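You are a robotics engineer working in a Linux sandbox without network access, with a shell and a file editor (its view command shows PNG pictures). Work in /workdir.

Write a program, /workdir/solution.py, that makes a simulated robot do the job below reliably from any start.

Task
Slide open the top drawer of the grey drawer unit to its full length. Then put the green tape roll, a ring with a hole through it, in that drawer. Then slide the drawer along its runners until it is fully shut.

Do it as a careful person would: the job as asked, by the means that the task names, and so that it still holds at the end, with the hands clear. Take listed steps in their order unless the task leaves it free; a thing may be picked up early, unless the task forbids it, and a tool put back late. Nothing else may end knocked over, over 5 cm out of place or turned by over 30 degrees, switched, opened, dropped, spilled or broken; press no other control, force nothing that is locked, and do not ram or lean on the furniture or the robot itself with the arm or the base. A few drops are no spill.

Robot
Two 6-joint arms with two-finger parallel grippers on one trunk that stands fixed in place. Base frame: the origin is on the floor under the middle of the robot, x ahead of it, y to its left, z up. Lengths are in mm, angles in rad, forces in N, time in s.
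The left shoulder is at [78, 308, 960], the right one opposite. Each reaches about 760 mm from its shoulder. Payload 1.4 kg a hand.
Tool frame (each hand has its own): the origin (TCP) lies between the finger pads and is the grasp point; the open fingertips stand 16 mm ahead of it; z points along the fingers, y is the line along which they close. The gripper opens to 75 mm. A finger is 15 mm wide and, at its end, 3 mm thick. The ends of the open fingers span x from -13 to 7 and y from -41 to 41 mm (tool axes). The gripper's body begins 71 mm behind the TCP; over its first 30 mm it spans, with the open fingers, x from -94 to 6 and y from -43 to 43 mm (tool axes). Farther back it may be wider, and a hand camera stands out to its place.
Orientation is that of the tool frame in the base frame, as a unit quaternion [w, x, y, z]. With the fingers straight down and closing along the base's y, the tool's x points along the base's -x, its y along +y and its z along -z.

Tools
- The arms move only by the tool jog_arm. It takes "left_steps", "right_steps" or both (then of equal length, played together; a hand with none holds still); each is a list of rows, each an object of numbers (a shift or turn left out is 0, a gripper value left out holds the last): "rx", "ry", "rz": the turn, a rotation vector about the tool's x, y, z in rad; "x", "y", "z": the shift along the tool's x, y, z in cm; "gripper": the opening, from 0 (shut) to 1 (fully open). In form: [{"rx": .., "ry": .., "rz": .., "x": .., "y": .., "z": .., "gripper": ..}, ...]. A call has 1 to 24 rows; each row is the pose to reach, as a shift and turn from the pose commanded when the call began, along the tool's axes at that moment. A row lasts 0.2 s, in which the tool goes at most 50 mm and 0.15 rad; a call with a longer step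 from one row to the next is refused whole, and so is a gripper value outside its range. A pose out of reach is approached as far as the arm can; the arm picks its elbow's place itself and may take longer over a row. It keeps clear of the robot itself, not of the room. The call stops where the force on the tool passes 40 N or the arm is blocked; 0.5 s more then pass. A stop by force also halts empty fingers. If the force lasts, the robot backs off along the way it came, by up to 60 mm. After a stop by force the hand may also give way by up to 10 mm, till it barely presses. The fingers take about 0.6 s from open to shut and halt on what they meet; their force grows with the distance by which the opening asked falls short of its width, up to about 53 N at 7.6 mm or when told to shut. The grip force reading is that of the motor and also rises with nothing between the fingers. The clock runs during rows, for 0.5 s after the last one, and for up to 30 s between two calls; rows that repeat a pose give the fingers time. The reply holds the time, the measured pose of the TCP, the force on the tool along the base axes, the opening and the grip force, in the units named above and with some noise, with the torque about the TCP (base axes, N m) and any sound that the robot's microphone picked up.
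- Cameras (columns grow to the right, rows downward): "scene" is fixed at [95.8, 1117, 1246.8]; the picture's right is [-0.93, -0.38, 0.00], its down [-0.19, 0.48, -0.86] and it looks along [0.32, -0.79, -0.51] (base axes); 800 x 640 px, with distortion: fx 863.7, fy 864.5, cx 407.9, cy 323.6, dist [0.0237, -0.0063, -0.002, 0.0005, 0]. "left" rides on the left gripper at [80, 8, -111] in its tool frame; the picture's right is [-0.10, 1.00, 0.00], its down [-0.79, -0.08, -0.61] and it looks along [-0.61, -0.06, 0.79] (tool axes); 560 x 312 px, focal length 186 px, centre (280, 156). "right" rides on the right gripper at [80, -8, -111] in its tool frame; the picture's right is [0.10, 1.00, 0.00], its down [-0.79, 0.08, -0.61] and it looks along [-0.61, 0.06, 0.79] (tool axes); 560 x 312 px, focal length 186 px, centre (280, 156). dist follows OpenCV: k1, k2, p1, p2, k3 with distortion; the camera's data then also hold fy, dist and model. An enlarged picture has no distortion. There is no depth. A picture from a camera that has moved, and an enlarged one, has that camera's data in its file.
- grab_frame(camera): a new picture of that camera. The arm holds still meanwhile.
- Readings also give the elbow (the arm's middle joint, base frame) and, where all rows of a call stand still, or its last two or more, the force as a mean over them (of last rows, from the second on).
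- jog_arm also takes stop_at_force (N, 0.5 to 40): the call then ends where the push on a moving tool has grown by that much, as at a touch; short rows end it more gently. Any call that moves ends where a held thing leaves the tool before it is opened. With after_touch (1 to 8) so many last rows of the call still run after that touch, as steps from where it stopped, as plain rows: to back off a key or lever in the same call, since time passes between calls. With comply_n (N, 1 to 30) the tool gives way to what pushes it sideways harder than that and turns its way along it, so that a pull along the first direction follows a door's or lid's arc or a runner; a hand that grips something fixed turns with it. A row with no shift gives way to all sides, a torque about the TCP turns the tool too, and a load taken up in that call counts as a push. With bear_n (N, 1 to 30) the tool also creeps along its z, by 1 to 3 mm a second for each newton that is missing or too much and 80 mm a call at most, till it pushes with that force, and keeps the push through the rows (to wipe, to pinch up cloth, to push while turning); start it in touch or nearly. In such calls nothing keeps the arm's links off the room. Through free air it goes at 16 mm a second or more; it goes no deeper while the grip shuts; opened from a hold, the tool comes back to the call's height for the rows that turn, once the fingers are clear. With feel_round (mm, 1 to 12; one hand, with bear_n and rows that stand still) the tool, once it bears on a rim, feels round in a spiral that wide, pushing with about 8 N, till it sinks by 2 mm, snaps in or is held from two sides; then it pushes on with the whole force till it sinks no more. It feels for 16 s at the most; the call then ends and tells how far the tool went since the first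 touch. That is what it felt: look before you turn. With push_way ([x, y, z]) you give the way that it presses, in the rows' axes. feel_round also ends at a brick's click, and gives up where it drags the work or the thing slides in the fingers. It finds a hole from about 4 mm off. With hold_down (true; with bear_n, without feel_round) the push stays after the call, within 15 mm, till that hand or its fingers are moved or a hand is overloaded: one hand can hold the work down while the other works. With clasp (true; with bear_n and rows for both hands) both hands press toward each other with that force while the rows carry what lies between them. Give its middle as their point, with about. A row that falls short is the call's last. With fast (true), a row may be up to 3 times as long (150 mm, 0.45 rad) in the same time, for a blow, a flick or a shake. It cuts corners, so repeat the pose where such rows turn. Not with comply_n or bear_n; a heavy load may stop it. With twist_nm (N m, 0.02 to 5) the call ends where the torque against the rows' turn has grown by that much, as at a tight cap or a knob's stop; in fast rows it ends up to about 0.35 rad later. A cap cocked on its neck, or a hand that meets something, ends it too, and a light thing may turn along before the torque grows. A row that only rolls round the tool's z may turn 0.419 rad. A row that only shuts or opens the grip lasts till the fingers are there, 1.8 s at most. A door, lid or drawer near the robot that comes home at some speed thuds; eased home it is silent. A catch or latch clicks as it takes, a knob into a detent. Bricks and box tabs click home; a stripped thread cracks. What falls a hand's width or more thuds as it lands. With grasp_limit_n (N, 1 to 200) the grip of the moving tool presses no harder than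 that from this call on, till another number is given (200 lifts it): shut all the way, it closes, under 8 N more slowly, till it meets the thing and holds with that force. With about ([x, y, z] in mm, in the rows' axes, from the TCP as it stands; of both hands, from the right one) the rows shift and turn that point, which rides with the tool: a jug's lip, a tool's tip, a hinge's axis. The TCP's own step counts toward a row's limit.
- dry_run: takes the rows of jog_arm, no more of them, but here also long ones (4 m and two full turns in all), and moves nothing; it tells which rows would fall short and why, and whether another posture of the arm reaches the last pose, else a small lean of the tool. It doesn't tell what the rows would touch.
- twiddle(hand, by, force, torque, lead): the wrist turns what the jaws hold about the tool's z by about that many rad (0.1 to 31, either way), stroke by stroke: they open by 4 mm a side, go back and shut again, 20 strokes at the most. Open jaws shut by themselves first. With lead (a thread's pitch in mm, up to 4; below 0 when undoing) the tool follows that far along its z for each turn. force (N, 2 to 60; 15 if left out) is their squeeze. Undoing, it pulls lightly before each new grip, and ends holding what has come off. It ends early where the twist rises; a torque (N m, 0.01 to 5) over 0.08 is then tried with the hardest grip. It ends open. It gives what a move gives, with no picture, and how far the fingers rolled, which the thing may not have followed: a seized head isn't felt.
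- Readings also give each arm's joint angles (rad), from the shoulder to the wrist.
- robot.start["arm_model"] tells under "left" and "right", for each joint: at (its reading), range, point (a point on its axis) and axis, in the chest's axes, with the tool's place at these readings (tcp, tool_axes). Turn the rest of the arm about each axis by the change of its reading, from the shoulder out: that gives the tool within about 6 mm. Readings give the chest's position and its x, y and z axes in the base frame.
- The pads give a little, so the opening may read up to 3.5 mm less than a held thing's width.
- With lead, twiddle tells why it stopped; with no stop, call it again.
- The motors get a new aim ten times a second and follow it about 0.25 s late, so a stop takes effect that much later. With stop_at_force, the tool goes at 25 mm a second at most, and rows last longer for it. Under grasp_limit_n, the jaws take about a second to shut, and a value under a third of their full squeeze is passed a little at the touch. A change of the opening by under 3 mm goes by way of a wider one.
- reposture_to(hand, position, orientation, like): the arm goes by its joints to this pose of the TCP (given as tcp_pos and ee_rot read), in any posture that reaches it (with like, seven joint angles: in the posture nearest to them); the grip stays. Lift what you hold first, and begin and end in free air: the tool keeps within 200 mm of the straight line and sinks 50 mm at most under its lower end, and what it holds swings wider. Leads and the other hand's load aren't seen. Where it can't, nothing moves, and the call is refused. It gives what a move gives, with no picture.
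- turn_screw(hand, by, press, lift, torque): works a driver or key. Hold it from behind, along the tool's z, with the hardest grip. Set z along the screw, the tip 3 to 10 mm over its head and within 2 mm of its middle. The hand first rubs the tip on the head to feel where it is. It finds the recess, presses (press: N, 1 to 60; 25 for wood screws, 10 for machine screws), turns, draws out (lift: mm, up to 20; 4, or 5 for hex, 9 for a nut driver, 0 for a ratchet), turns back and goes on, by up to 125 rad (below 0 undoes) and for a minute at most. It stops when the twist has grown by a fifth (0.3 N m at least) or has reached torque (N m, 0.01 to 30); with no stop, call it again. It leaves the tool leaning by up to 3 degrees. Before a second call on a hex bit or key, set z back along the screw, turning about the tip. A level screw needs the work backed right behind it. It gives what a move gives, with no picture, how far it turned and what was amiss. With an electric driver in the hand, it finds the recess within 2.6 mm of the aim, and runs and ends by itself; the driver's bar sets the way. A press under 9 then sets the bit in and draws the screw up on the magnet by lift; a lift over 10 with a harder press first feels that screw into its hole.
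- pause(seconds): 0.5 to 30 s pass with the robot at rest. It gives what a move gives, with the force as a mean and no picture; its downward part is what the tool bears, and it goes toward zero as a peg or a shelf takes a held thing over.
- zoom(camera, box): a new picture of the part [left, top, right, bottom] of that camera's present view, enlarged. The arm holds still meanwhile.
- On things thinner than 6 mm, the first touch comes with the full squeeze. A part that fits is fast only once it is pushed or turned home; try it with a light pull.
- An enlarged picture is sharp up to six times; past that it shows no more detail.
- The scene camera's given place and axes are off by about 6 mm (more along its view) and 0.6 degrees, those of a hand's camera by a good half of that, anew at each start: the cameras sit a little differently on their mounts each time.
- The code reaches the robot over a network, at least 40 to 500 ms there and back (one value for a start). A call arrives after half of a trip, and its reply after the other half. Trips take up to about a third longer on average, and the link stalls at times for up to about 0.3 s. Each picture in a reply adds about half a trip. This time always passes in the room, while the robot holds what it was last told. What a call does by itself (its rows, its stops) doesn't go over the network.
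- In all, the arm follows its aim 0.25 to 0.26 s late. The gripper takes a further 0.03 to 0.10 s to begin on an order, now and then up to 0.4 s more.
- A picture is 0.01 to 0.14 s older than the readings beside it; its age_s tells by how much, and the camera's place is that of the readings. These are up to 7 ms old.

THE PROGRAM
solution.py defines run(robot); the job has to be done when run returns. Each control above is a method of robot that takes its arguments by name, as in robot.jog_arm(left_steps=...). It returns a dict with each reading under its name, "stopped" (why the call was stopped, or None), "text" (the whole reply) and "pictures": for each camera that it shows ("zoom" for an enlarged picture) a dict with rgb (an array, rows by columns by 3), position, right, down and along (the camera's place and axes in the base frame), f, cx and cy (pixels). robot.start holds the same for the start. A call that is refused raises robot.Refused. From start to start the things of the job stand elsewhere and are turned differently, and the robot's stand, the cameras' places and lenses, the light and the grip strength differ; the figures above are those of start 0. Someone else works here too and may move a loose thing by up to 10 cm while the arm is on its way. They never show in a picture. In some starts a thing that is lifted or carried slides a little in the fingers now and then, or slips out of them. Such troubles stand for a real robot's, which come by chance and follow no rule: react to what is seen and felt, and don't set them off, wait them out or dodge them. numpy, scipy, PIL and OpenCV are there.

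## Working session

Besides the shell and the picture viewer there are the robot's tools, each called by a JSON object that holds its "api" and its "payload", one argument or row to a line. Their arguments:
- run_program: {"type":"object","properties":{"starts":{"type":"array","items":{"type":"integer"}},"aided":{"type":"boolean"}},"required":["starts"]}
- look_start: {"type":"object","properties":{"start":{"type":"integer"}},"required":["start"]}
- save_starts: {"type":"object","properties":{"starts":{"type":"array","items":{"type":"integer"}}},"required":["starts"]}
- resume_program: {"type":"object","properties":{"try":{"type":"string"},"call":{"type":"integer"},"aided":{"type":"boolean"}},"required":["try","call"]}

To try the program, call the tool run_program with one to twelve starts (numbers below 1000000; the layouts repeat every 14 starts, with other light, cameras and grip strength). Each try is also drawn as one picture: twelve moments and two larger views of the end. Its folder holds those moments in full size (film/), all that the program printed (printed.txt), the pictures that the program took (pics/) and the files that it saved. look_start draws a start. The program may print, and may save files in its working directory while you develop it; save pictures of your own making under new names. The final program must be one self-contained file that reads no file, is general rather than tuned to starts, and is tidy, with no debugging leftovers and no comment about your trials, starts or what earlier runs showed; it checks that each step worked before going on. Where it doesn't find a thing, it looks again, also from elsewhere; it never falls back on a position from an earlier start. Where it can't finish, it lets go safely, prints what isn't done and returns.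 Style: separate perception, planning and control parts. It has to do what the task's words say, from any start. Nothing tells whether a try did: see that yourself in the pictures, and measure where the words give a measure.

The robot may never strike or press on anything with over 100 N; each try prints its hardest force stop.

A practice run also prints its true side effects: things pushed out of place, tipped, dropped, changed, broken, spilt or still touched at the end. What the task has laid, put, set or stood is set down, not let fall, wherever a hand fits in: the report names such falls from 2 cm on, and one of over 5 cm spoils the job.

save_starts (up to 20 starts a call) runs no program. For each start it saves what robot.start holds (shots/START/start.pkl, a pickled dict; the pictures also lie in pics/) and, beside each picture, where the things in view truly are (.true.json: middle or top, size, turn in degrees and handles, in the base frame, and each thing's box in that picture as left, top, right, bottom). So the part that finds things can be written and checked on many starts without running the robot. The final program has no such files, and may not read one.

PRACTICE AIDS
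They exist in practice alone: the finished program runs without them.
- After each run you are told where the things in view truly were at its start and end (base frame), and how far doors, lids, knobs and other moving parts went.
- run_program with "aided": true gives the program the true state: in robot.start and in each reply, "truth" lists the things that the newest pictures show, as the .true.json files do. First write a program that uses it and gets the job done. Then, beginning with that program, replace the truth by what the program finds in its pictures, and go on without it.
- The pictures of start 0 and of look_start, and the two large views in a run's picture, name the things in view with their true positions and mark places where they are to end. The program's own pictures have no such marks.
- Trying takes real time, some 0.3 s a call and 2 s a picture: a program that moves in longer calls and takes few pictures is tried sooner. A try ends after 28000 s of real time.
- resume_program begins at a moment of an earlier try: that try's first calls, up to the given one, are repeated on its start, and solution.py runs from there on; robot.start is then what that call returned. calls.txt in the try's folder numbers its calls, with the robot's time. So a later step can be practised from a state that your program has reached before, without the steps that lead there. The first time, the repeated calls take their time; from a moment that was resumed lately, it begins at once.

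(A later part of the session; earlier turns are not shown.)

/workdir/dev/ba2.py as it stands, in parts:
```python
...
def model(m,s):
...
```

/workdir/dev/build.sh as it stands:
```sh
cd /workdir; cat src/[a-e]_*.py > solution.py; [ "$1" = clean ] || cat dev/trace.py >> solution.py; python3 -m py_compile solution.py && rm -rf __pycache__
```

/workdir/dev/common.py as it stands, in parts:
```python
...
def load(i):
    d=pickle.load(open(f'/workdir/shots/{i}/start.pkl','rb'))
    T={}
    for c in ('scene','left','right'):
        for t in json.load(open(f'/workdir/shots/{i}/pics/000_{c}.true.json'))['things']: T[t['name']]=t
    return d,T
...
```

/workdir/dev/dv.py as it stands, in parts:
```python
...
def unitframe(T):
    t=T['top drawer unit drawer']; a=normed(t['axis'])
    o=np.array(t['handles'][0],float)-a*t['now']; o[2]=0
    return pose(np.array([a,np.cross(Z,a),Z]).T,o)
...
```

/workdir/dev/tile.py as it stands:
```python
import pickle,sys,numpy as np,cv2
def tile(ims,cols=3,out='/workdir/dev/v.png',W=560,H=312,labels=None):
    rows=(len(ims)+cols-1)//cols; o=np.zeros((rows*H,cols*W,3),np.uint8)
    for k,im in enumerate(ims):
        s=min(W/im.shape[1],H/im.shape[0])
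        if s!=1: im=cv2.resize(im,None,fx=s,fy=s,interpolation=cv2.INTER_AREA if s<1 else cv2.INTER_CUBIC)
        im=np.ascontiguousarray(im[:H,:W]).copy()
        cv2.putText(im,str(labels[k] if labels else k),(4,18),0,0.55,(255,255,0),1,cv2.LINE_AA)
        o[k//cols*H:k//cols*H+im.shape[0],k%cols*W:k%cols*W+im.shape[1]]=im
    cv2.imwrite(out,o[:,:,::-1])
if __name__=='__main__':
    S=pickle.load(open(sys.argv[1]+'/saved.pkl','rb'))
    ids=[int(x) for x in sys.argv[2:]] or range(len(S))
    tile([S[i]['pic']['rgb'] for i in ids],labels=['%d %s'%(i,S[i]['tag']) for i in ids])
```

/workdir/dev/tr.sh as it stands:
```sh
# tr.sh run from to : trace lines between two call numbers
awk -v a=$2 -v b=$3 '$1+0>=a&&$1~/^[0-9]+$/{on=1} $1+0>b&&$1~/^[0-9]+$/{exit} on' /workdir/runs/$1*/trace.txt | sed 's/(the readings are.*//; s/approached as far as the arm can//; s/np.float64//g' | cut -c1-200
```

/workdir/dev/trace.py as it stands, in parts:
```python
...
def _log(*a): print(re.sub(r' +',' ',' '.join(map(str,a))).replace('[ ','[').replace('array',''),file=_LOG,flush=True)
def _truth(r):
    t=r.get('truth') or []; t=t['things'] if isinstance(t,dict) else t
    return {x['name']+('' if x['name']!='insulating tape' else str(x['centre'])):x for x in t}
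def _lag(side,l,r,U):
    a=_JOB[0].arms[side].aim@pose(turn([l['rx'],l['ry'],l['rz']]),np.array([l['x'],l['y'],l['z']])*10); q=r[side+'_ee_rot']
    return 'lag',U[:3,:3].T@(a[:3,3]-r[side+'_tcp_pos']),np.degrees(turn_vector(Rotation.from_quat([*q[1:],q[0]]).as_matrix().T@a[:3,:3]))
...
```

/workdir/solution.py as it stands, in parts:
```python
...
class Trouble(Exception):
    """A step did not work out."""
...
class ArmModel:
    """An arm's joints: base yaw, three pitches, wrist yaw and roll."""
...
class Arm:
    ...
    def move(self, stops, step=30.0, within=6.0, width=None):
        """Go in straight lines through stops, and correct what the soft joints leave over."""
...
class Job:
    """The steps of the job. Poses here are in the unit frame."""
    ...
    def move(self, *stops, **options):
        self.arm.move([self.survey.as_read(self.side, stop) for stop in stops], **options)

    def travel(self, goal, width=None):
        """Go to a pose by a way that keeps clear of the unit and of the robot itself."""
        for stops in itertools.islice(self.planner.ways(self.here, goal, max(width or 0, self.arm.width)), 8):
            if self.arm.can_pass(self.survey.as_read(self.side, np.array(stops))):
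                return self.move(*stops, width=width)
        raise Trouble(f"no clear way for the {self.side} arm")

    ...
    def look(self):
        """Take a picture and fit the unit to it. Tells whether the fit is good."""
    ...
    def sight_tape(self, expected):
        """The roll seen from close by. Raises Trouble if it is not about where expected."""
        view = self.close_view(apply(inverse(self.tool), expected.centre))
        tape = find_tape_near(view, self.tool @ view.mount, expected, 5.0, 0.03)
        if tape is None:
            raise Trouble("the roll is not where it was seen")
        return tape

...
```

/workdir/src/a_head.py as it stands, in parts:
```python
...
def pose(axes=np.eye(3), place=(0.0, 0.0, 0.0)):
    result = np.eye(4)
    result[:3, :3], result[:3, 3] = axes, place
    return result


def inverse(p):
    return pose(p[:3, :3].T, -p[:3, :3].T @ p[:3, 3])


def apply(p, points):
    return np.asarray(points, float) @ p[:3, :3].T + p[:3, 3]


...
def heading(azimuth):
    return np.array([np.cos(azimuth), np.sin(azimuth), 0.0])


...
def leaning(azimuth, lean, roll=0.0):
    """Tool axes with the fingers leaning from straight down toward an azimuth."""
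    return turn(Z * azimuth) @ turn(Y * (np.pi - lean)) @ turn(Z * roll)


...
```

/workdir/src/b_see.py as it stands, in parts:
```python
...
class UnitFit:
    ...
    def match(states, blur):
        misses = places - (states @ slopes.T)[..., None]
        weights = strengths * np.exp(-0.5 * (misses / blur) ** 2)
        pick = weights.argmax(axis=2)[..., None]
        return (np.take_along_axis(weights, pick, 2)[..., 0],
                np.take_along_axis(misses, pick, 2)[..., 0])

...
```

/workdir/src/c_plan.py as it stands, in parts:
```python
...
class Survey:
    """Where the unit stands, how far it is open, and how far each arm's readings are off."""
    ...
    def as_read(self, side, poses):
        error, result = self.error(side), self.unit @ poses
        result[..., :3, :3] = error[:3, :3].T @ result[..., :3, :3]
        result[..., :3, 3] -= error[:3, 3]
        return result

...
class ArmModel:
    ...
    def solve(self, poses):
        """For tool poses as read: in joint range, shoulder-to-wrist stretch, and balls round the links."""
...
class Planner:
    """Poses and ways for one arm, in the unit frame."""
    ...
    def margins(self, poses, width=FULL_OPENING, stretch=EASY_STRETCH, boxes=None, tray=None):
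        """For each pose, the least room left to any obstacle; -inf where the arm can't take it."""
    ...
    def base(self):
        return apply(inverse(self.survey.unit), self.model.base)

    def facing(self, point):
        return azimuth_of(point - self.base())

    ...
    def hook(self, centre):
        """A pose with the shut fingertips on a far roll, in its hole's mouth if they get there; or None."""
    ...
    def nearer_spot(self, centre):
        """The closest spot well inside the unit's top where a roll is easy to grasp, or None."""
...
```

View /workdir/runs/024_start147/pics/130_zoom.png

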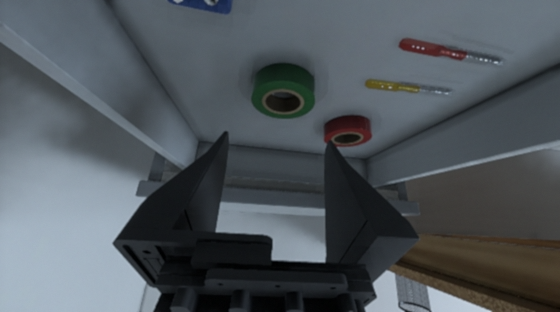

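{"api": "run_program", "payload": {
  "starts": [152,153,1054,2067,3081,4095,5108,6121,7133,8146,9160,10173]
}}

```text
start 152: the program ran to its end; ended at 135 s after 79 calls; force stops 0; side effects: none; picture: runs/025_start152/film.png
truly, at the start (base frame, mm): top drawer unit drawer middle [815.0, -100.0, 503.0], slid to 0.0 (shut 0.0, open 455.0); insulating tape middle [708.0, -76.0, 609.0], turned 62.0 degrees; parts scale middle [375.0, 385.0, 759.0], turned -90.0 degrees; pliers middle [597.0, 373.0, 758.0], turned -30.0 degrees
truly, at the end (base frame, mm): top drawer unit drawer middle [360.0, -100.0, 503.0], slid to 455.0 (shut 0.0, open 455.0); insulating tape middle [772.0, -67.0, 609.0], turned 61.0 degrees; top drawer unit drawer inside top [420.0, -100.0, 490.0], turned -90.0 degrees; parts scale middle [375.0, 385.0, 759.0], turned -90.0 degrees; block battery middle [370.0, -190.0, 515.0], turned -90.0 degrees; usb stick middle [290.0, -180.0, 495.0], turned -70.0 degrees; mini screwdriver middle [446.0, -24.0, 494.0], turned -90.0 degrees; mini screwdriver middle [486.0, -24.0, 494.0], turned -87.0 degrees; insulating tape middle [576.0, -40.0, 500.0], turned -90.0 degrees; pliers middle [597.0, 373.0, 758.0], turned -30.0 degrees
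truly, parts that move: top drawer unit drawer slides from 0 (shut) to 455 (open) mm: 0 at the start, 0 to 455 on the way, 455 at the end; middle drawer unit drawer slides from 0 (shut) to 455 (open) mm: 0 at the start, 0 to 0 on the way, 0 at the end
Done: find the drawer unit
Done: open the top drawer fully
  the roll is not where it was seen
  the roll is out of reach
  the roll is out of reach
  the roll is out of reach
  the roll is out of reach
  the roll is out of reach
  the roll is out of reach
  the roll is out of reach
Not done: put the green tape roll in the drawer
Not done: shut the drawer

start 153: the program ran to its end; ended at 235 s after 149 calls; force stops 0; side effects: none; picture: runs/025_start153/film.png
truly, at the start (base frame, mm): top drawer unit drawer middle [647.0, 435.0, 503.0], slid to 0.0 (shut 0.0, open 455.0); insulating tape middle [662.0, 432.0, 609.0], turned 146.0 degrees; pliers middle [158.0, 615.0, 758.0], turned 15.0 degrees; parts scale middle [-7.0, 467.0, 759.0], turned -45.0 degrees; pencil middle [321.0, 781.0, 754.0], turned -37.0 degrees
truly, at the end (base frame, mm): top drawer unit drawer middle [647.0, 435.0, 503.0], slid to 0.0 (shut 0.0, open 455.0); insulating tape middle [733.0, 587.0, 500.0], turned 148.0 degrees; pliers middle [158.0, 615.0, 758.0], turned 15.0 degrees; parts scale middle [-7.0, 467.0, 759.0], turned -45.0 degrees; cell tester middle [232.0, 763.0, 759.0], turned -45.0 degrees; pencil middle [321.0, 781.0, 754.0], turned -37.0 degrees
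truly, parts that move: top drawer unit drawer slides from 0 (shut) to 455 (open) mm: 0 at the start, 0 to 455 on the way, 0 at the end; middle drawer unit drawer slides from 0 (shut) to 455 (open) mm: 0 at the start, 0 to 0 on the way, 0 at the end
Done: find the drawer unit
Done: open the top drawer fully
Done: put the green tape roll in the drawer
Done: shut the drawer

start 1054: the program ran to its end; ended at 209 s after 150 calls; force stops 0; side effects: none; picture: runs/025_start1054/film.png
truly, at the start (base frame, mm): top drawer unit drawer middle [647.0, 435.0, 503.0], slid to 0.0 (shut 0.0, open 455.0); insulating tape middle [549.0, 534.0, 609.0], turned -94.0 degrees; pliers middle [158.0, 615.0, 758.0], turned 15.0 degrees; parts scale middle [-7.0, 467.0, 759.0], turned -45.0 degrees; test key middle [267.0, 755.0, 769.0], slid to -0.0 (shut 0.0, open 2.0)
truly, at the end (base frame, mm): top drawer unit drawer middle [647.0, 435.0, 503.0], slid to 0.0 (shut 0.0, open 455.0); insulating tape middle [700.0, 608.0, 500.0], turned -95.0 degrees; pliers middle [158.0, 615.0, 758.0], turned 15.0 degrees; parts scale middle [-7.0, 467.0, 759.0], turned -45.0 degrees; test key middle [267.0, 755.0, 769.0], slid to -0.0 (shut 0.0, open 2.0)
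truly, parts that move: top drawer unit drawer slides from 0 (shut) to 455 (open) mm: 0 at the start, 0 to 455 on the way, 0 at the end; test key slides from 0 (shut) to 2 (open) mm: -0 at the start, -0 to -0 on the way, -0 at the end; middle drawer unit drawer slides from 0 (shut) to 455 (open) mm: 0 at the start, 0 to 0 on the way, 0 at the end
Done: find the drawer unit
Done: open the top drawer fully
Done: put the green tape roll in the drawer
Done: shut the drawer

start 2067: the program ran to its end; ended at 293 s after 162 calls; force stops 0; side effects: none; picture: runs/025_start2067/film.png
truly, at the start (base frame, mm): top drawer unit drawer middle [815.0, -100.0, 503.0], slid to 0.0 (shut 0.0, open 455.0); insulating tape middle [702.0, -43.0, 609.0], turned -52.0 degrees; parts scale tare button middle [289.0, 330.0, 769.0], slid to -0.0 (shut 0.0, open 2.0); parts scale middle [375.0, 385.0, 759.0], turned -90.0 degrees; pliers middle [597.0, 373.0, 758.0], turned -30.0 degrees
truly, at the end (base frame, mm): top drawer unit drawer middle [815.0, -100.0, 503.0], slid to 0.0 (shut 0.0, open 455.0); insulating tape middle [1007.0, -151.0, 500.0], turned -65.0 degrees; parts scale tare button middle [289.0, 330.0, 769.0], slid to -0.0 (shut 0.0, open 2.0); parts scale middle [375.0, 385.0, 759.0], turned -90.0 degrees; pliers middle [597.0, 373.0, 758.0], turned -30.0 degrees
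truly, parts that move: top drawer unit drawer slides from 0 (shut) to 455 (open) mm: 0 at the start, 0 to 455 on the way, 0 at the end; parts scale tare button slides from 0 (shut) to 2 (open) mm: -0 at the start, -0 to -0 on the way, -0 at the end; middle drawer unit drawer slides from 0 (shut) to 455 (open) mm: 0 at the start, 0 to 0 on the way, 0 at the end
Done: find the drawer unit
Done: open the top drawer fully
Done: put the green tape roll in the drawer
Done: shut the drawer

start 3081: the program ran to its end; ended at 257 s after 148 calls; force stops 0; side effects: none; picture: runs/025_start3081/film.png
truly, at the start (base frame, mm): top drawer unit drawer middle [647.0, 435.0, 503.0], slid to 0.0 (shut 0.0, open 455.0); insulating tape middle [622.0, 450.0, 609.0], turned 59.0 degrees; pliers middle [158.0, 615.0, 758.0], turned 15.0 degrees; parts scale middle [-7.0, 467.0, 759.0], turned -45.0 degrees; cell tester middle [233.0, 763.0, 759.0], turned -45.0 degrees; pencil middle [322.0, 781.0, 754.0], turned -37.0 degrees
truly, at the end (base frame, mm): top drawer unit drawer middle [647.0, 435.0, 503.0], slid to 0.0 (shut 0.0, open 455.0); insulating tape middle [820.0, 511.0, 500.0], turned 77.0 degrees; pliers middle [158.0, 615.0, 758.0], turned 15.0 degrees; parts scale middle [-7.0, 467.0, 759.0], turned -45.0 degrees; cell tester middle [233.0, 763.0, 759.0], turned -45.0 degrees; pencil middle [322.0, 781.0, 754.0], turned -37.0 degrees
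truly, parts that move: top drawer unit drawer slides from 0 (shut) to 455 (open) mm: 0 at the start, 0 to 455 on the way, 0 at the end; middle drawer unit drawer slides from 0 (shut) to 455 (open) mm: 0 at the start, 0 to 0 on the way, 0 at the end
Done: find the drawer unit
Done: open the top drawer fully
Done: put the green tape roll in the drawer
Done: shut the drawer

start 4095: the program ran to its end; ended at 281 s after 160 calls; force stops 0; side effects: none; picture: runs/025_start4095/film.png
truly, at the start (base frame, mm): top drawer unit drawer middle [765.0, -50.0, 503.0], slid to 0.0 (shut 0.0, open 455.0); insulating tape middle [707.0, -76.0, 609.0], turned -124.0 degrees; parts scale middle [325.0, 435.0, 759.0], turned -90.0 degrees; pliers middle [547.0, 423.0, 758.0], turned -30.0 degrees
truly, at the end (base frame, mm): top drawer unit drawer middle [765.0, -50.0, 503.0], slid to 0.0 (shut 0.0, open 455.0); insulating tape middle [891.0, -87.0, 500.0], turned -140.0 degrees; parts scale middle [325.0, 435.0, 759.0], turned -90.0 degrees; pliers middle [547.0, 423.0, 758.0], turned -30.0 degrees
truly, parts that move: top drawer unit drawer slides from 0 (shut) to 455 (open) mm: 0 at the start, 0 to 433 on the way, 0 at the end; middle drawer unit drawer slides from 0 (shut) to 455 (open) mm: 0 at the start, 0 to 0 on the way, 0 at the end
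Done: find the drawer unit
  the robot's column stops the drawer about 434 of 455 mm out
Done: open the top drawer fully
Done: put the green tape roll in the drawer
Done: shut the drawer

start 5108: the program ran to its end; ended at 265 s after 175 calls; force stops 0; side effects: none; picture: runs/025_start5108/film.png
truly, at the start (base frame, mm): top drawer unit drawer middle [815.0, -100.0, 503.0], slid to 0.0 (shut 0.0, open 455.0); insulating tape middle [708.0, -76.0, 609.0], turned 62.0 degrees; parts scale tare button middle [289.0, 330.0, 769.0], slid to -0.0 (shut 0.0, open 2.0); parts scale middle [375.0, 385.0, 759.0], turned -90.0 degrees; pliers middle [597.0, 373.0, 758.0], turned -30.0 degrees
truly, at the end (base frame, mm): top drawer unit drawer middle [815.0, -100.0, 503.0], slid to 0.1 (shut 0.0, open 455.0); insulating tape middle [1014.0, -151.0, 500.0], turned 45.0 degrees; parts scale tare button middle [289.0, 330.0, 769.0], slid to -0.0 (shut 0.0, open 2.0); parts scale middle [375.0, 385.0, 759.0], turned -90.0 degrees
truly, parts that move: top drawer unit drawer slides from 0 (shut) to 455 (open) mm: 0 at the start, 0 to 455 on the way, 0.1 at the end; parts scale tare button slides from 0 (shut) to 2 (open) mm: -0 at the start, -0 to -0 on the way, -0 at the end; middle drawer unit drawer slides from 0 (shut) to 455 (open) mm: 0 at the start, 0 to 0 on the way, 0 at the end
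Done: find the drawer unit
Done: open the top drawer fully
  the roll is not where it was seen
Done: put the green tape roll in the drawer
Done: shut the drawer

start 6121: the program ran to its end; ended at 187 s after 125 calls; force stops 0; side effects: none; picture: runs/025_start6121/film.png
truly, at the start (base frame, mm): top drawer unit drawer middle [611.0, 470.0, 503.0], slid to 0.0 (shut 0.0, open 455.0); insulating tape middle [463.0, 450.0, 609.0], turned -106.0 degrees; pliers middle [123.0, 650.0, 758.0], turned 15.0 degrees; parts scale middle [-42.0, 502.0, 759.0], turned -45.0 degrees
truly, at the end (base frame, mm): top drawer unit drawer middle [611.0, 470.0, 503.0], slid to 0.0 (shut 0.0, open 455.0); insulating tape middle [726.0, 513.0, 500.0], turned -108.0 degrees; pliers middle [123.0, 650.0, 758.0], turned 15.0 degrees; parts scale middle [-42.0, 502.0, 759.0], turned -45.0 degrees
truly, parts that move: top drawer unit drawer slides from 0 (shut) to 455 (open) mm: 0 at the start, 0 to 434.5 on the way, 0 at the end; middle drawer unit drawer slides from 0 (shut) to 455 (open) mm: 0 at the start, 0 to 0 on the way, 0 at the end
Done: find the drawer unit
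  the robot's column stops the drawer about 438 of 455 mm out
Done: open the top drawer fully
Done: put the green tape roll in the drawer
Done: shut the drawer

start 7133: the program ran to its end; ended at 289 s after 164 calls; force stops 0; side effects: none; picture: runs/025_start7133/film.png
truly, at the start (base frame, mm): top drawer unit drawer middle [765.0, -50.0, 503.0], slid to 0.0 (shut 0.0, open 455.0); insulating tape middle [707.0, -76.0, 609.0], turned -124.0 degrees; parts scale middle [325.0, 435.0, 759.0], turned -90.0 degrees; pliers middle [547.0, 423.0, 758.0], turned -30.0 degrees
truly, at the end (base frame, mm): top drawer unit drawer middle [765.0, -50.0, 503.0], slid to -0.0 (shut 0.0, open 455.0); parts scale middle [325.0, 435.0, 759.0], turned -90.0 degrees; pliers middle [547.0, 423.0, 758.0], turned -30.0 degrees
truly, parts that move: top drawer unit drawer slides from 0 (shut) to 455 (open) mm: 0 at the start, 0 to 433 on the way, -0 at the end; middle drawer unit drawer slides from 0 (shut) to 455 (open) mm: 0 at the start, 0 to 0 on the way, 0 at the end
Done: find the drawer unit
  the robot's column stops the drawer about 433 of 455 mm out
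Done: open the top drawer fully
Done: put the green tape roll in the drawer
Done: shut the drawer

start 8146: the program ran to its end; ended at 260 s after 163 calls; force stops 0; side effects: none; picture: runs/025_start8146/film.png
truly, at the start (base frame, mm): top drawer unit drawer middle [815.0, -100.0, 503.0], slid to 0.0 (shut 0.0, open 455.0); insulating tape middle [708.0, -76.0, 609.0], turned 62.0 degrees; parts scale middle [375.0, 385.0, 759.0], turned -90.0 degrees; pliers middle [597.0, 373.0, 758.0], turned -30.0 degrees
truly, at the end (base frame, mm): top drawer unit drawer middle [814.0, -100.0, 503.0], slid to 0.3 (shut 0.0, open 455.0); insulating tape middle [1009.0, -146.0, 500.0], turned 47.0 degrees; parts scale middle [375.0, 385.0, 759.0], turned -90.0 degrees; pliers middle [597.0, 373.0, 758.0], turned -30.0 degrees
truly, parts that move: top drawer unit drawer slides from 0 (shut) to 455 (open) mm: 0 at the start, 0 to 455 on the way, 0.3 at the end; middle drawer unit drawer slides from 0 (shut) to 455 (open) mm: 0 at the start, 0 to 0 on the way, 0 at the end
Done: find the drawer unit
Done: open the top drawer fully
Done: put the green tape roll in the drawer
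Done: shut the drawer

start 9160: the program ran to its end; ended at 212 s after 155 calls; force stops 0; side effects: none; picture: runs/025_start9160/film.png
truly, at the start (base frame, mm): top drawer unit drawer middle [647.0, 435.0, 503.0], slid to 0.0 (shut 0.0, open 455.0); insulating tape middle [549.0, 534.0, 609.0], turned -94.0 degrees; pliers middle [158.0, 615.0, 758.0], turned 15.0 degrees; parts scale middle [-7.0, 467.0, 759.0], turned -45.0 degrees; pencil middle [322.0, 781.0, 754.0], turned -37.0 degrees
truly, at the end (base frame, mm): top drawer unit drawer middle [647.0, 435.0, 503.0], slid to 0.0 (shut 0.0, open 455.0); pliers middle [158.0, 615.0, 758.0], turned 15.0 degrees; parts scale middle [-7.0, 467.0, 759.0], turned -45.0 degrees; cell tester middle [233.0, 763.0, 759.0], turned -45.0 degrees; pencil middle [322.0, 781.0, 754.0], turned -37.0 degrees
truly, parts that move: top drawer unit drawer slides from 0 (shut) to 455 (open) mm: 0 at the start, 0 to 455 on the way, 0 at the end; middle drawer unit drawer slides from 0 (shut) to 455 (open) mm: 0 at the start, 0 to 0 on the way, 0 at the end
Done: find the drawer unit
Done: open the top drawer fully
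Done: put the green tape roll in the drawer
Done: shut the drawer

start 10173: the program ran to its end; ended at 271 s after 170 calls; force stops 0; side effects: none; picture: runs/025_start10173/film.png
truly, at the start (base frame, mm): top drawer unit drawer middle [815.0, -100.0, 503.0], slid to 0.0 (shut 0.0, open 455.0); insulating tape middle [702.0, -43.0, 609.0], turned -52.0 degrees; parts scale tare button middle [289.0, 330.0, 769.0], slid to -0.0 (shut 0.0, open 2.0); parts scale middle [375.0, 385.0, 759.0], turned -90.0 degrees; pliers middle [597.0, 373.0, 758.0], turned -30.0 degrees
truly, at the end (base frame, mm): top drawer unit drawer middle [814.0, -100.0, 503.0], slid to 0.2 (shut 0.0, open 455.0); insulating tape middle [995.0, -150.0, 500.0], turned -67.0 degrees; parts scale tare button middle [289.0, 330.0, 769.0], slid to -0.0 (shut 0.0, open 2.0); parts scale middle [375.0, 385.0, 759.0], turned -90.0 degrees; pliers middle [597.0, 373.0, 758.0], turned -30.0 degrees
truly, parts that move: top drawer unit drawer slides from 0 (shut) to 455 (open) mm: 0 at the start, 0 to 455 on the way, 0.2 at the end; parts scale tare button slides from 0 (shut) to 2 (open) mm: -0 at the start, -0 to -0 on the way, -0 at the end; middle drawer unit drawer slides from 0 (shut) to 455 (open) mm: 0 at the start, 0 to 0 on the way, 0 at the end
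Done: find the drawer unit
Done: open the top drawer fully
Done: put the green tape roll in the drawer
Done: shut the drawer
```

View /workdir/runs/025_start152/film.png

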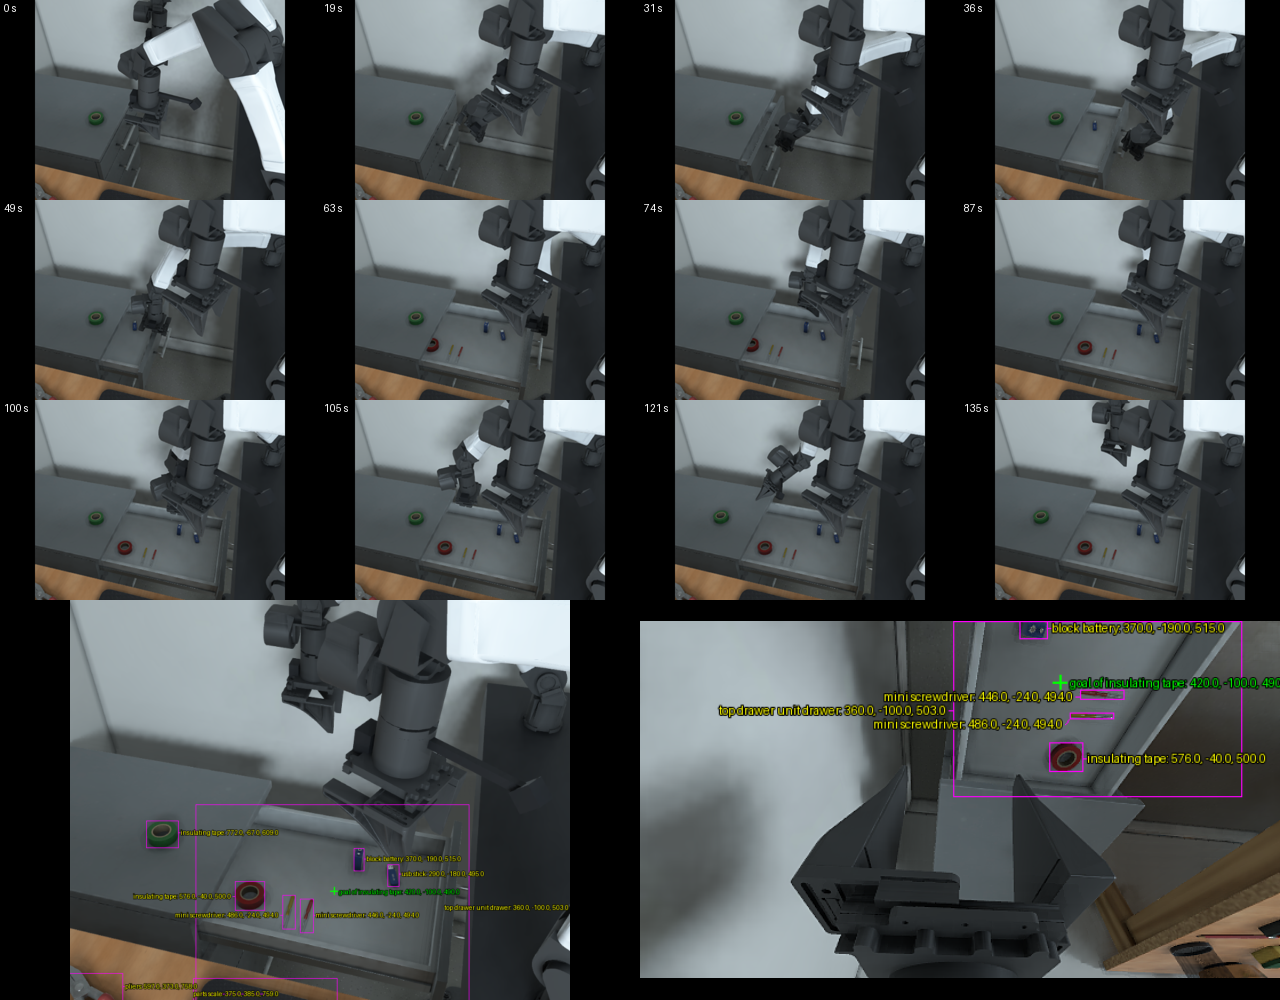

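```bash
cd /workdir; cp solution.py dev/final_v1.py; cat dev/t9.py; cat dev/common.py; ls shots | tr '\n' ' '; ls runs/025_start152/pics | grep png | tr '\n' ' '; cd dev; python3 - <<'E'
from dv import *
for i in (7,9,12):
    d,T=load(i); print(i,d['chest position'],[ArmModel(d['arm_model'][s],np.array(d['chest position'])).base for s in('left','right')])
E
```

```text
from dv import *
for i in range(14):
    d,T=load(i); U=unitframe(T); sv=Survey(); sv.unit=U; sv.opening=sv.full_opening()
    c=apply(inverse(U),T['insulating tape']['centre'])
    Ps=[Planner(s,ArmModel(d['arm_model'][s],np.array(d['chest position'])),sv) for s in(('left','right') if abs(U[1,0])>.3 else ('right','left'))]
    out=''
    for r in (0,60,100):
        for a in range(12 if r else 1):
            p=c+r*heading(a*np.pi/6)
            if not(BACK+31<p[0]<FRONT-31 and abs(p[1])<HALF_WIDTH-31): out+='.'; continue
            out+='g' if Ps[0].grasp(p) is not None else 'G' if Ps[1].grasp(p) is not None else ('h' if Ps[0].nearer_spot(p) is not None else 'n') if Ps[0].hook(p) is not None else 'H' if Ps[1].hook(p) is not None else 'X'
        out+=' '
    print(i,c,out)
import pickle,json,sys,numpy as np,cv2
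def load(i):
    d=pickle.load(open(f'/workdir/shots/{i}/start.pkl','rb'))
    T={}
    for c in ('scene','left','right'):
        for t in json.load(open(f'/workdir/shots/{i}/pics/000_{c}.true.json'))['things']: T[t['name']]=t
    return d,T
def KD(p):
    return np.array([[p['f'],0,p['cx']],[0,p.get('fy',p['f']),p['cy']],[0,0,1.]]),np.array(p.get('dist',np.zeros(5)),float)
def Rof(p): return np.array([p['right'],p['down'],p['along']],float)
def proj(p,X):
    K,D=KD(p); Xc=(np.atleast_2d(X)-np.array(p['position']))@Rof(p).T
    return cv2.projectPoints(Xc.reshape(-1,1,3).astype(float),np.zeros(3),np.zeros(3),K,D)[0].reshape(-1,2),Xc[:,2]
def ray(p,uv):
    K,D=KD(p); n=cv2.undistortPoints(np.array(uv,float).reshape(-1,1,2),K,D).reshape(-1,2)
    return np.c_[n,np.ones(len(n))]@Rof(p)
def onz(p,uv,z):
    r=ray(p,uv); o=np.array(p['position']); return o+r*((z-o[2])/r[:,2])[:,None]
def unitframe(T):
    t=T['top drawer unit drawer']; a=np.array(t['axis'],float); a/=np.linalg.norm(a)
    o=np.array(t['handles'][0],float); o[2]=0
    R=np.array([a,np.cross([0,0,1],a),[0,0,1]]).T
    return o,R
0 1 10 11 12 13 14 15 16 17 18 19 2 20 21 22 23 24 25 26 27 28 29 3 30 31 32 33 4 5 6 7 8 9 000_left.png 000_right.png 000_scene.png 001_zoom.png 002_zoom.png 007_zoom.png 011_zoom.png 026_zoom.png 029_zoom.png 044_zoom.png 072_zoom.png 076_zoom.png 078_zoom.png 084_zoom.png 085_zoom.png 089_zoom.png 090_zoom.png 091_zoom.png 092_zoom.png 093_zoom.png 094_zoom.png 096_zoom.png 7 [0.0, 0.0, 960.0] [array([ 60., 300., 960.]), array([  60., -300.,  960.])]
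9 [-0.1, 0.0, 959.9] [array([ 59.9, 300. , 959.9]), array([  59.9, -300. ,  959.9])]
12 [-0.2, -0.0, 960.0] [array([ 59.8, 300. , 960. ]), array([  59.8, -300. ,  960. ])]
```

```bash
cd /workdir/dev; python3 t9.py; python3 - <<'E'
from dv import *
d,T=load(12); U=unitframe(T); sv=Survey(); sv.unit=U; sv.opening=455
P=Planner('right',ArmModel(d['arm_model']['right'],np.array(d['chest position'])),sv)
c=apply(inverse(U),[772,-67,609.5]); print(c,P.base(),np.linalg.norm((c-P.base())[:2]))
o=heading(P.facing(c))
for e in range(-20,61,10):
    h=P.hook(c+o*e); print(e,None if h is None else (h[:3,3],np.degrees(np.arccos(-h[2,2])),(c+o*e-apply(h,(-3,0,16)))@o),P.nearer_spot(c+o*e))
E
cd ..; sh dev/build.sh
```

```text
0 [-215.7 -171.8  609. ] g ggggggg..... ggggggg..... 
1 [-234.1  -29.   609. ] g ggggghgggggg gggghhhggggg 
2 [-367.  -87.  609.] g ggghhhhhhggg ggghhXhhh.gg 
3 [-121.6  -90.5  609. ] g .ggggggggggg ..ggggggg.g. 
4 [-241.8 -140.   609. ] g gggggggg...g ggggggg..... 
5 [-240.4 -101.8  609. ] g gggggggggggg ggggghhg...g 
6 [-242.5   81.3  609. ] g ggghhhhhgggg ggg.hhhhgggg 
7 [-183.   26.  609.] h ggghhhXXXhhh ggghhXXXXhhg 
8 [-229.8 -153.4  609. ] g ggggggg..... ggggggg..... 
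9 [-128.  -57.  609.] h .ghhhXXXXhhh ..ghhXXXXHh. 
10 [-239.    22.6  609. ] g ggghhhhhgggg ggghhhhhgggg 
11 [-239.7   68.6  609. ] g gghhhhhhgggg gghhXXhhgggg 
12 [-134.  -24.  609.] h gghhhhXXXhhh ..ghhXXXXhh. 
13 [-250.3   12.7  609. ] g ggghhhhhgggg ggghhhhhgggg 
[-198.   -33.   609.5] [514.2 200.  960. ] 749.34494059812
-20 None [-89.   56.  609.5]
-10 None [-89.   56.  609.5]
0 None [-89.   56.  609.5]
10 None [-89.   56.  609.5]
20 None [-89.   56.  609.5]
30 None [-89.   56.  609.5]
40 None [-89.   56.  609.5]
50 None [-89.   56.  609.5]
60 None [-89.   56.  609.5]
```

{"api": "run_program", "payload": {
  "starts": [152],
  "aided": true
}}

```text
start 152: the program ran to its end; ended at 248 s after 156 calls; force stops 0; side effects: none; picture: runs/026_start152/film.png
truly, at the start (base frame, mm): top drawer unit drawer middle [815.0, -100.0, 503.0], slid to 0.0 (shut 0.0, open 455.0); insulating tape middle [708.0, -76.0, 609.0], turned 62.0 degrees; parts scale middle [375.0, 385.0, 759.0], turned -90.0 degrees; pliers middle [597.0, 373.0, 758.0], turned -30.0 degrees
truly, at the end (base frame, mm): top drawer unit drawer middle [814.0, -100.0, 503.0], slid to 1.0 (shut 0.0, open 455.0); parts scale middle [375.0, 385.0, 759.0], turned -90.0 degrees; pliers middle [597.0, 373.0, 758.0], turned -30.0 degrees
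truly, parts that move: top drawer unit drawer slides from 0 (shut) to 455 (open) mm: 0 at the start, 0 to 455 on the way, 1 at the end; middle drawer unit drawer slides from 0 (shut) to 455 (open) mm: 0 at the start, 0 to 0 on the way, 0 at the end
Done: find the drawer unit
Done: open the top drawer fully
  the roll lies farther off than it seemed
Done: put the green tape roll in the drawer
Done: shut the drawer
```

```bash
cd /workdir; grep -n "locate_tape" runs/026_start152/trace.txt | head -3; sh dev/tr.sh 026_start152 68 104 | cut -c1-170; echo; python3 - <<'E'
import glob,re,numpy as np
for f in sorted(glob.glob('/workdir/runs/0[12]*_*/trace.txt')):
    prev=None; out=[]
    for l in open(f):
        if l.startswith('>> drag') or l.startswith('>> pick'): pass
        m=re.search(r'TAPE.*?true (.*)',l)
        if m:
            ps=[np.array([float(v) for v in g.split(',')]) for g in re.findall(r'\[(.*?)\]',m[1])]
            ps=[p for p in ps if p[2]>600]
            if ps:
                if prev is not None and np.linalg.norm(ps[0]-prev)>15 and not drag: out.append((ps[0]-prev)[:2].round().tolist()+[round(np.linalg.norm(ps[0]-prev))])
                prev=ps[0]; drag=False
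        if re.match(r'\d+ t\d+ \w \d+ \[\S+ \S+ 6[01]\d',l): drag=True
    if out: print(f[14:28],out)
E
```

```text
68:>> locate_tape
83:>> locate_tape
104:>> locate_tape
68 TAPE (([-137.1, -21.2, 606.4]), [0.03, -0.01, 1.0]) true (([-134., -24., 609.]), 0)
69 t120 r 8 [-73.2 -2.9 688.3] lag [-2.7 -1. 10.1] [-1.2 0.5 -0.2] F [-8 -3 -6] w 0.0 
70 t121 r 2 [-77.6 -4.4 704.3] lag [-1.7 -0.9 8.3] [-0.4 0.4 -0. ] F [-3 -2 -3] w 0.0 
!! drag_nearer the roll lies farther off than it seemed
>> locate_tape
71 TAPE (([-135.1, -19.6, 606.8]), [0.05, -0.01, 1.0]) true (([-134., -24., 609.]), 0) (([-2., -60., 500.]), 0)
>> pick
>> drag_nearer 18.0
 hook right [-122.4 -18.4 629. ] lean 52 az 104
73 t124 r 2 [-77.6 -4.6 674.3] lag [-1.4 0.5 -0.5] [-0.6 0.1 0.3] F [9 3 5] w 0.0 
74 t125 r 1 [-79.4 -4.2 669.5] lag [0.7 1.4 -4.5] [-0.4 0.1 0.3] F [-1 -1 1] w 0.0 
75 FIT score 65 share 0.68 open 455.0 true 455.0 chg [-0.3 -0.6 0.3] [2.7 -5.4 3.8 0. ] yaw 179.5 mount [-1.7 0.3 -0.5]
76 TAPE (([-133.7, -24.4, 609. ]), [0.01, -0.01, 1.0]) true (([-134., -24., 609.]), 0)
77 t128 r 5 [-105.5 -18. 649.5] lag [1.7 1.8 -6.1] [0.3 -0.3 0.2] F [9 2 5] w 0.0 
78 TAPE (([-135.2, -25. , 609. ]), [0.01, -0.0, 1.0]) true (([-134., -24., 609.]), 0)
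79 t129 r 3 [-122.4 -22.9 630.5] lag [1.7 0.9 -2.1] [-0.1 -0.4 0.2] F [-3 -1 0] w 0.0 
80 t130 r 1 [-119.1 -22.7 627.5] lag [-1.6 -0.3 4.8] [-0. -0.3 0.2] F [-3 -1 -3] w 0.0 
81 t131 r 1 [-119.1 -22.9 627.3] lag [-4.6 -1.1 11.3] [-0.4 -0.2 0.1] F [0 0 -2] w 0.0 
82 t132 r 1 [-120.2 -23.6 631. ] lag [-6.1 -1.1 13.3] [-0.9 -0.2 0.1] F [-4 0 -5] w 0.0 
83 t133 r 1 [-120.3 -22.9 630.8] lag [-7.5 -2. 15.9] [-1.3 -0.2 0.1] F [-1 1 -3] w 0.0 
84 t135 r 5 [-130.7 -25.5 635.4] lag [2.9 0.6 -6.7] [0.1 -0.2 0.2] F [0 1 2] w 0.0 
85 t140 r 24 [-93.9 83.7 628. ] lag [1.8 3.7 0.7] [0.6 -0.2 -0.3] F [-5 -1 -3] w 0.0 
86 t142 r 7 [-84.5 116.1 628.3] lag [2.8 4. 0.4] [0.6 -0.1 -0.2] F [-4 0 -3] w 0.0 
87 t144 r 3 [-79.3 118.9 638.9] lag [-2.4 1.2 7.8] [-0.3 -0. -0.4] F [-5 -1 -4] w 0.0 
88 t146 r 7 [-43. 128.9 683.5] lag [-3. 1.2 9.9] [-1.2 0.2 -0.6] F [-5 -1 -6] w 0.0 
>> locate_tape
89 TAPE (([-95.5, 111.1, 610.3]), [0.02, 0.0, 1.0]) true (([-96., 113., 609.]), 0)
>> pick
 grasp right [-88.7 112.1 620.8] lean 40 az -172
91 t151 r 16 [-42.7 120.6 677.8] lag [-4.4 -0.8 6.4] [0.1 -0.8 -0.4] F [2 0 -1] w 74.5 
92 FIT score 104 share 0.76 open 455.0 true 455.0 chg [0.1 1.7 0.4] [-3.5 4.9 -3.9 0. ] yaw 179.5 mount [-1.1 0. -0.7]
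93 TAPE (([-96.3, 114.2, 607.1]), [0.02, 0.01, 1.0]) true (([-96., 113., 609.]), 0)
94 t155 r 6 [-78.1 119.2 651.6] lag [2.1 -2.2 -5.4] [0. 0.7 0.3] F [13 3 6] w 74.5 
95 t156 r 2 [-76. 116.7 643.7] lag [6.4 -1.1 -9.3] [0.2 0.8 0.5] F [-5 -1 -1] w 74.5 
96 t156 r 1 [-69. 118. 636.4] lag [3.4 -1.5 -5.5] [0.2 0.3 0.4] F [-4 0 -1] w 74.5 
97 t157 r 1 [-68.9 118.2 636. ] lag [1.2 -1.8 -2.3] [0.2 0.2 0.4] F [8 1 3] w 74.5 
98 t158 r 1 [-71. 117.5 638.1] lag [1.4 -1.4 -1.7] [0.2 0.3 0.4] F [5 0 2] w 74.5 
99 TAPE (([-97.2, 114.5, 606.9]), [0.01, 0.01, 1.0]) true (([-96., 113., 609.]), 0)
100 t160 r 4 [-92. 114.7 621.4] lag [3. -0.7 -5. ] [0.2 0.6 0.5] F [14 3 7] w 74.5 
101 t161 r 1 [-92.3 114.8 621.5] lag [5. -0.1 -8.4] [0.2 0.7 0.5] F [3 0 3] w 74.5 
102 t162 r 1 [-90.6 114.8 618.2] lag [5. 0.6 -8.1] [0.2 0.7 0.5] F [2 1 3] w 74.5 
103 TAPE (([-98. , 115. , 606.6]), [-0.01, 0.0, 1.0]) true (([-96., 113., 609.]), 0)
104 t164 r 1 [-91.3 114.9 617.6] lag [5.7 0.4 -7.5] [0.1 0.9 0.3] F [4 1 4] w 60.4 

010_start2/tra [[66.0, -56.0, 86]]
010_start7/tra [[91.0, 23.0, 94]]
010_start9/tra [[-26.0, 64.0, 69], [82.0, 27.0, 86]]
013_start0/tra [[69.0, 63.0, 93]]
013_start2/tra [[-64.0, -28.0, 70], [82.0, -20.0, 84]]
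013_start7/tra [[77.0, 27.0, 82]]
014_start2/tra [[28.0, -10.0, 30]]
014_start7/tra [[77.0, 26.0, 81]]
016_start16/tr [[30.0, -9.0, 32]]
016_start18/tr [[82.0, -20.0, 84]]
016_start23/tr [[46.0, 126.0, 134]]
017_start33/tr [[-23.0, 61.0, 65]]
017_start34/tr [[-51.0, 84.0, 98], [80.0, -53.0, 96]]
017_start35/tr [[81.0, 12.0, 82]]
017_start40/tr [[50.0, 169.0, 176]]
018_start42/tr [[72.0, 28.0, 77]]
018_start45/tr [[-1.0, 100.0, 100]]
018_start49/tr [[78.0, 25.0, 82]]
018_start51/tr [[45.0, 113.0, 122]]
019_start49/tr [[76.0, 22.0, 79]]
019_start65/tr [[47.0, 103.0, 113]]
023_start54/tr [[49.0, 131.0, 140]]
023_start63/tr [[75.0, 26.0, 79]]
023_start72/tr [[68.0, -23.0, 72]]
023_start86/tr [[37.0, 20.0, 42]]
026_start152/t [[38.0, 137.0, 142]]
```

```bash
cd /workdir/dev; python3 - <<'E'
from dv import *
d,T=load(12); U=unitframe(T); sv=Survey(); sv.unit=U; sv.opening=455
P=Planner('right',ArmModel(d['arm_model']['right'],np.array(d['chest position'])),sv)
c=apply(inverse(U),[772,-67,609.5]); f=P.facing(c); o=heading(f); b=P.base()
for roll in (-1.7,-1.57,-1.2,-0.8,0,):
  for lean in (45,50,52.5,55,57.5,60,62.5,65,70):
    axes=leaning(f,np.radians(lean),roll*np.sign(np.sin(f)))
    ds=np.arange(640,760,1.); ps=np.array([pose(axes,b*(1,1,0)+o*x+Z*619-axes@(-3,0,16)) for x in ds])
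    r,s,_,_=P.model.solve(sv.as_read('right',ps))
    m=P.margins(ps,0.0,516)
    print(roll,lean,[ds[s<=v].max() for v in (509,514,516)],'margin %.1f'%m[s<=509][-1],end=' | ')
  print()
E
```

```text
-1.7 45 [np.float64(685.0), np.float64(690.0), np.float64(692.0)] margin 16.5 | -1.7 50 [np.float64(694.0), np.float64(699.0), np.float64(701.0)] margin 16.0 | -1.7 52.5 [np.float64(697.0), np.float64(702.0), np.float64(705.0)] margin 15.8 | -1.7 55 [np.float64(700.0), np.float64(705.0), np.float64(707.0)] margin 14.1 | -1.7 57.5 [np.float64(702.0), np.float64(707.0), np.float64(709.0)] margin 9.5 | -1.7 60 [np.float64(703.0), np.float64(708.0), np.float64(711.0)] margin 4.8 | -1.7 62.5 [np.float64(703.0), np.float64(709.0), np.float64(711.0)] margin 0.2 | -1.7 65 [np.float64(703.0), np.float64(708.0), np.float64(711.0)] margin -4.5 | -1.7 70 [np.float64(699.0), np.float64(705.0), np.float64(707.0)] margin -13.8 | 
-1.57 45 [np.float64(682.0), np.float64(688.0), np.float64(690.0)] margin 16.2 | -1.57 50 [np.float64(692.0), np.float64(697.0), np.float64(699.0)] margin 15.7 | -1.57 52.5 [np.float64(695.0), np.float64(701.0), np.float64(703.0)] margin 15.5 | -1.57 55 [np.float64(698.0), np.float64(704.0), np.float64(706.0)] margin 15.2 | -1.57 57.5 [np.float64(701.0), np.float64(706.0), np.float64(708.0)] margin 15.0 | -1.57 60 [np.float64(702.0), np.float64(708.0), np.float64(710.0)] margin 13.5 | -1.57 62.5 [np.float64(703.0), np.float64(709.0), np.float64(711.0)] margin 9.4 | -1.57 65 [np.float64(703.0), np.float64(709.0), np.float64(711.0)] margin 4.9 | -1.57 70 [np.float64(700.0), np.float64(706.0), np.float64(708.0)] margin -4.0 | 
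-1.2 45 [np.float64(675.0), np.float64(681.0), np.float64(683.0)] margin 15.5 | -1.2 50 [np.float64(687.0), np.float64(692.0), np.float64(694.0)] margin 15.0 | -1.2 52.5 [np.float64(691.0), np.float64(696.0), np.float64(699.0)] margin 14.7 | -1.2 55 [np.float64(695.0), np.float64(700.0), np.float64(703.0)] margin 14.4 | -1.2 57.5 [np.float64(698.0), np.float64(704.0), np.float64(706.0)] margin 14.1 | -1.2 60 [np.float64(701.0), np.float64(706.0), np.float64(708.0)] margin 13.8 | -1.2 62.5 [np.float64(703.0), np.float64(708.0), np.float64(710.0)] margin 11.2 | -1.2 65 [np.float64(704.0), np.float64(709.0), np.float64(711.0)] margin 6.8 | -1.2 70 [np.float64(703.0), np.float64(709.0), np.float64(711.0)] margin -2.0 | 
-0.8 45 [np.float64(669.0), np.float64(674.0), np.float64(677.0)] margin 15.0 | -0.8 50 [np.float64(682.0), np.float64(687.0), np.float64(689.0)] margin 14.4 | -0.8 52.5 [np.float64(687.0), np.float64(692.0), np.float64(694.0)] margin 14.1 | -0.8 55 [np.float64(692.0), np.float64(697.0), np.float64(699.0)] margin 13.8 | -0.8 57.5 [np.float64(696.0), np.float64(701.0), np.float64(703.0)] margin 13.6 | -0.8 60 [np.float64(699.0), np.float64(705.0), np.float64(707.0)] margin 13.3 | -0.8 62.5 [np.float64(702.0), np.float64(707.0), np.float64(710.0)] margin 13.0 | -0.8 65 [np.float64(704.0), np.float64(710.0), np.float64(712.0)] margin 12.7 | -0.8 70 [np.float64(706.0), np.float64(711.0), np.float64(713.0)] margin 4.9 | 
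0 45 [np.float64(664.0), np.float64(669.0), np.float64(671.0)] margin 15.1 | 0 50 [np.float64(677.0), np.float64(683.0), np.float64(685.0)] margin 14.6 | 0 52.5 [np.float64(684.0), np.float64(689.0), np.float64(691.0)] margin 14.3 | 0 55 [np.float64(689.0), np.float64(694.0), np.float64(696.0)] margin 14.0 | 0 57.5 [np.float64(694.0), np.float64(699.0), np.float64(701.0)] margin 13.7 | 0 60 [np.float64(698.0), np.float64(703.0), np.float64(706.0)] margin 13.4 | 0 62.5 [np.float64(702.0), np.float64(707.0), np.float64(709.0)] margin 10.5 | 0 65 [np.float64(704.0), np.float64(710.0), np.float64(712.0)] margin 7.7 | 0 70 [np.float64(708.0), np.float64(713.0), np.float64(715.0)] margin 1.2 | 
```

```bash
cd /workdir; cat > dev/far.py <<'E'

# ---- development: nudge the roll out to the edge of reach, once ----
_drag=Job.drag_nearer; _PUSHED=[]
def _pushing(s,tape,press):
    if not _PUSHED:
        _PUSHED.append(1)
        target=[708,715,722][int(abs(s.robot.start['left_joint angles'][3])*1000+s.robot.start['pictures']['scene']['f']*10)%3]
        P=s.planner; f=P.facing(tape.centre); o=heading(f); b=P.base()*(1,1,0); D=np.linalg.norm((tape.centre-b)[:2])
        axes=leaning(f,np.radians(55),np.sign(np.sin(f))*-1.7)
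        at=lambda x,z: pose(axes,b+o*x+Z*z-axes@(-3,0,16))
        s.travel(at(D-60,680),0.0); s.look(); tape=s.sight_tape(tape)
        f=P.facing(tape.centre); o=heading(f); b=P.base()*(1,1,0)
        s.move(at(D-50,611),step=8.,within=2.); s.move(at(target-33,611),step=4.,within=2.); s.move(at(D-70,680),step=10.,within=12.)
        _log('PUSHED to',target); raise Trouble('nudged')
    P=s.planner; _log('FAR',np.linalg.norm((tape.centre-P.base())[:2]))
    return _drag(s,tape,press)
Job.drag_nearer=_pushing
E
sh dev/build.sh; cat dev/far.py >> solution.py
```

```text
(no output)
```

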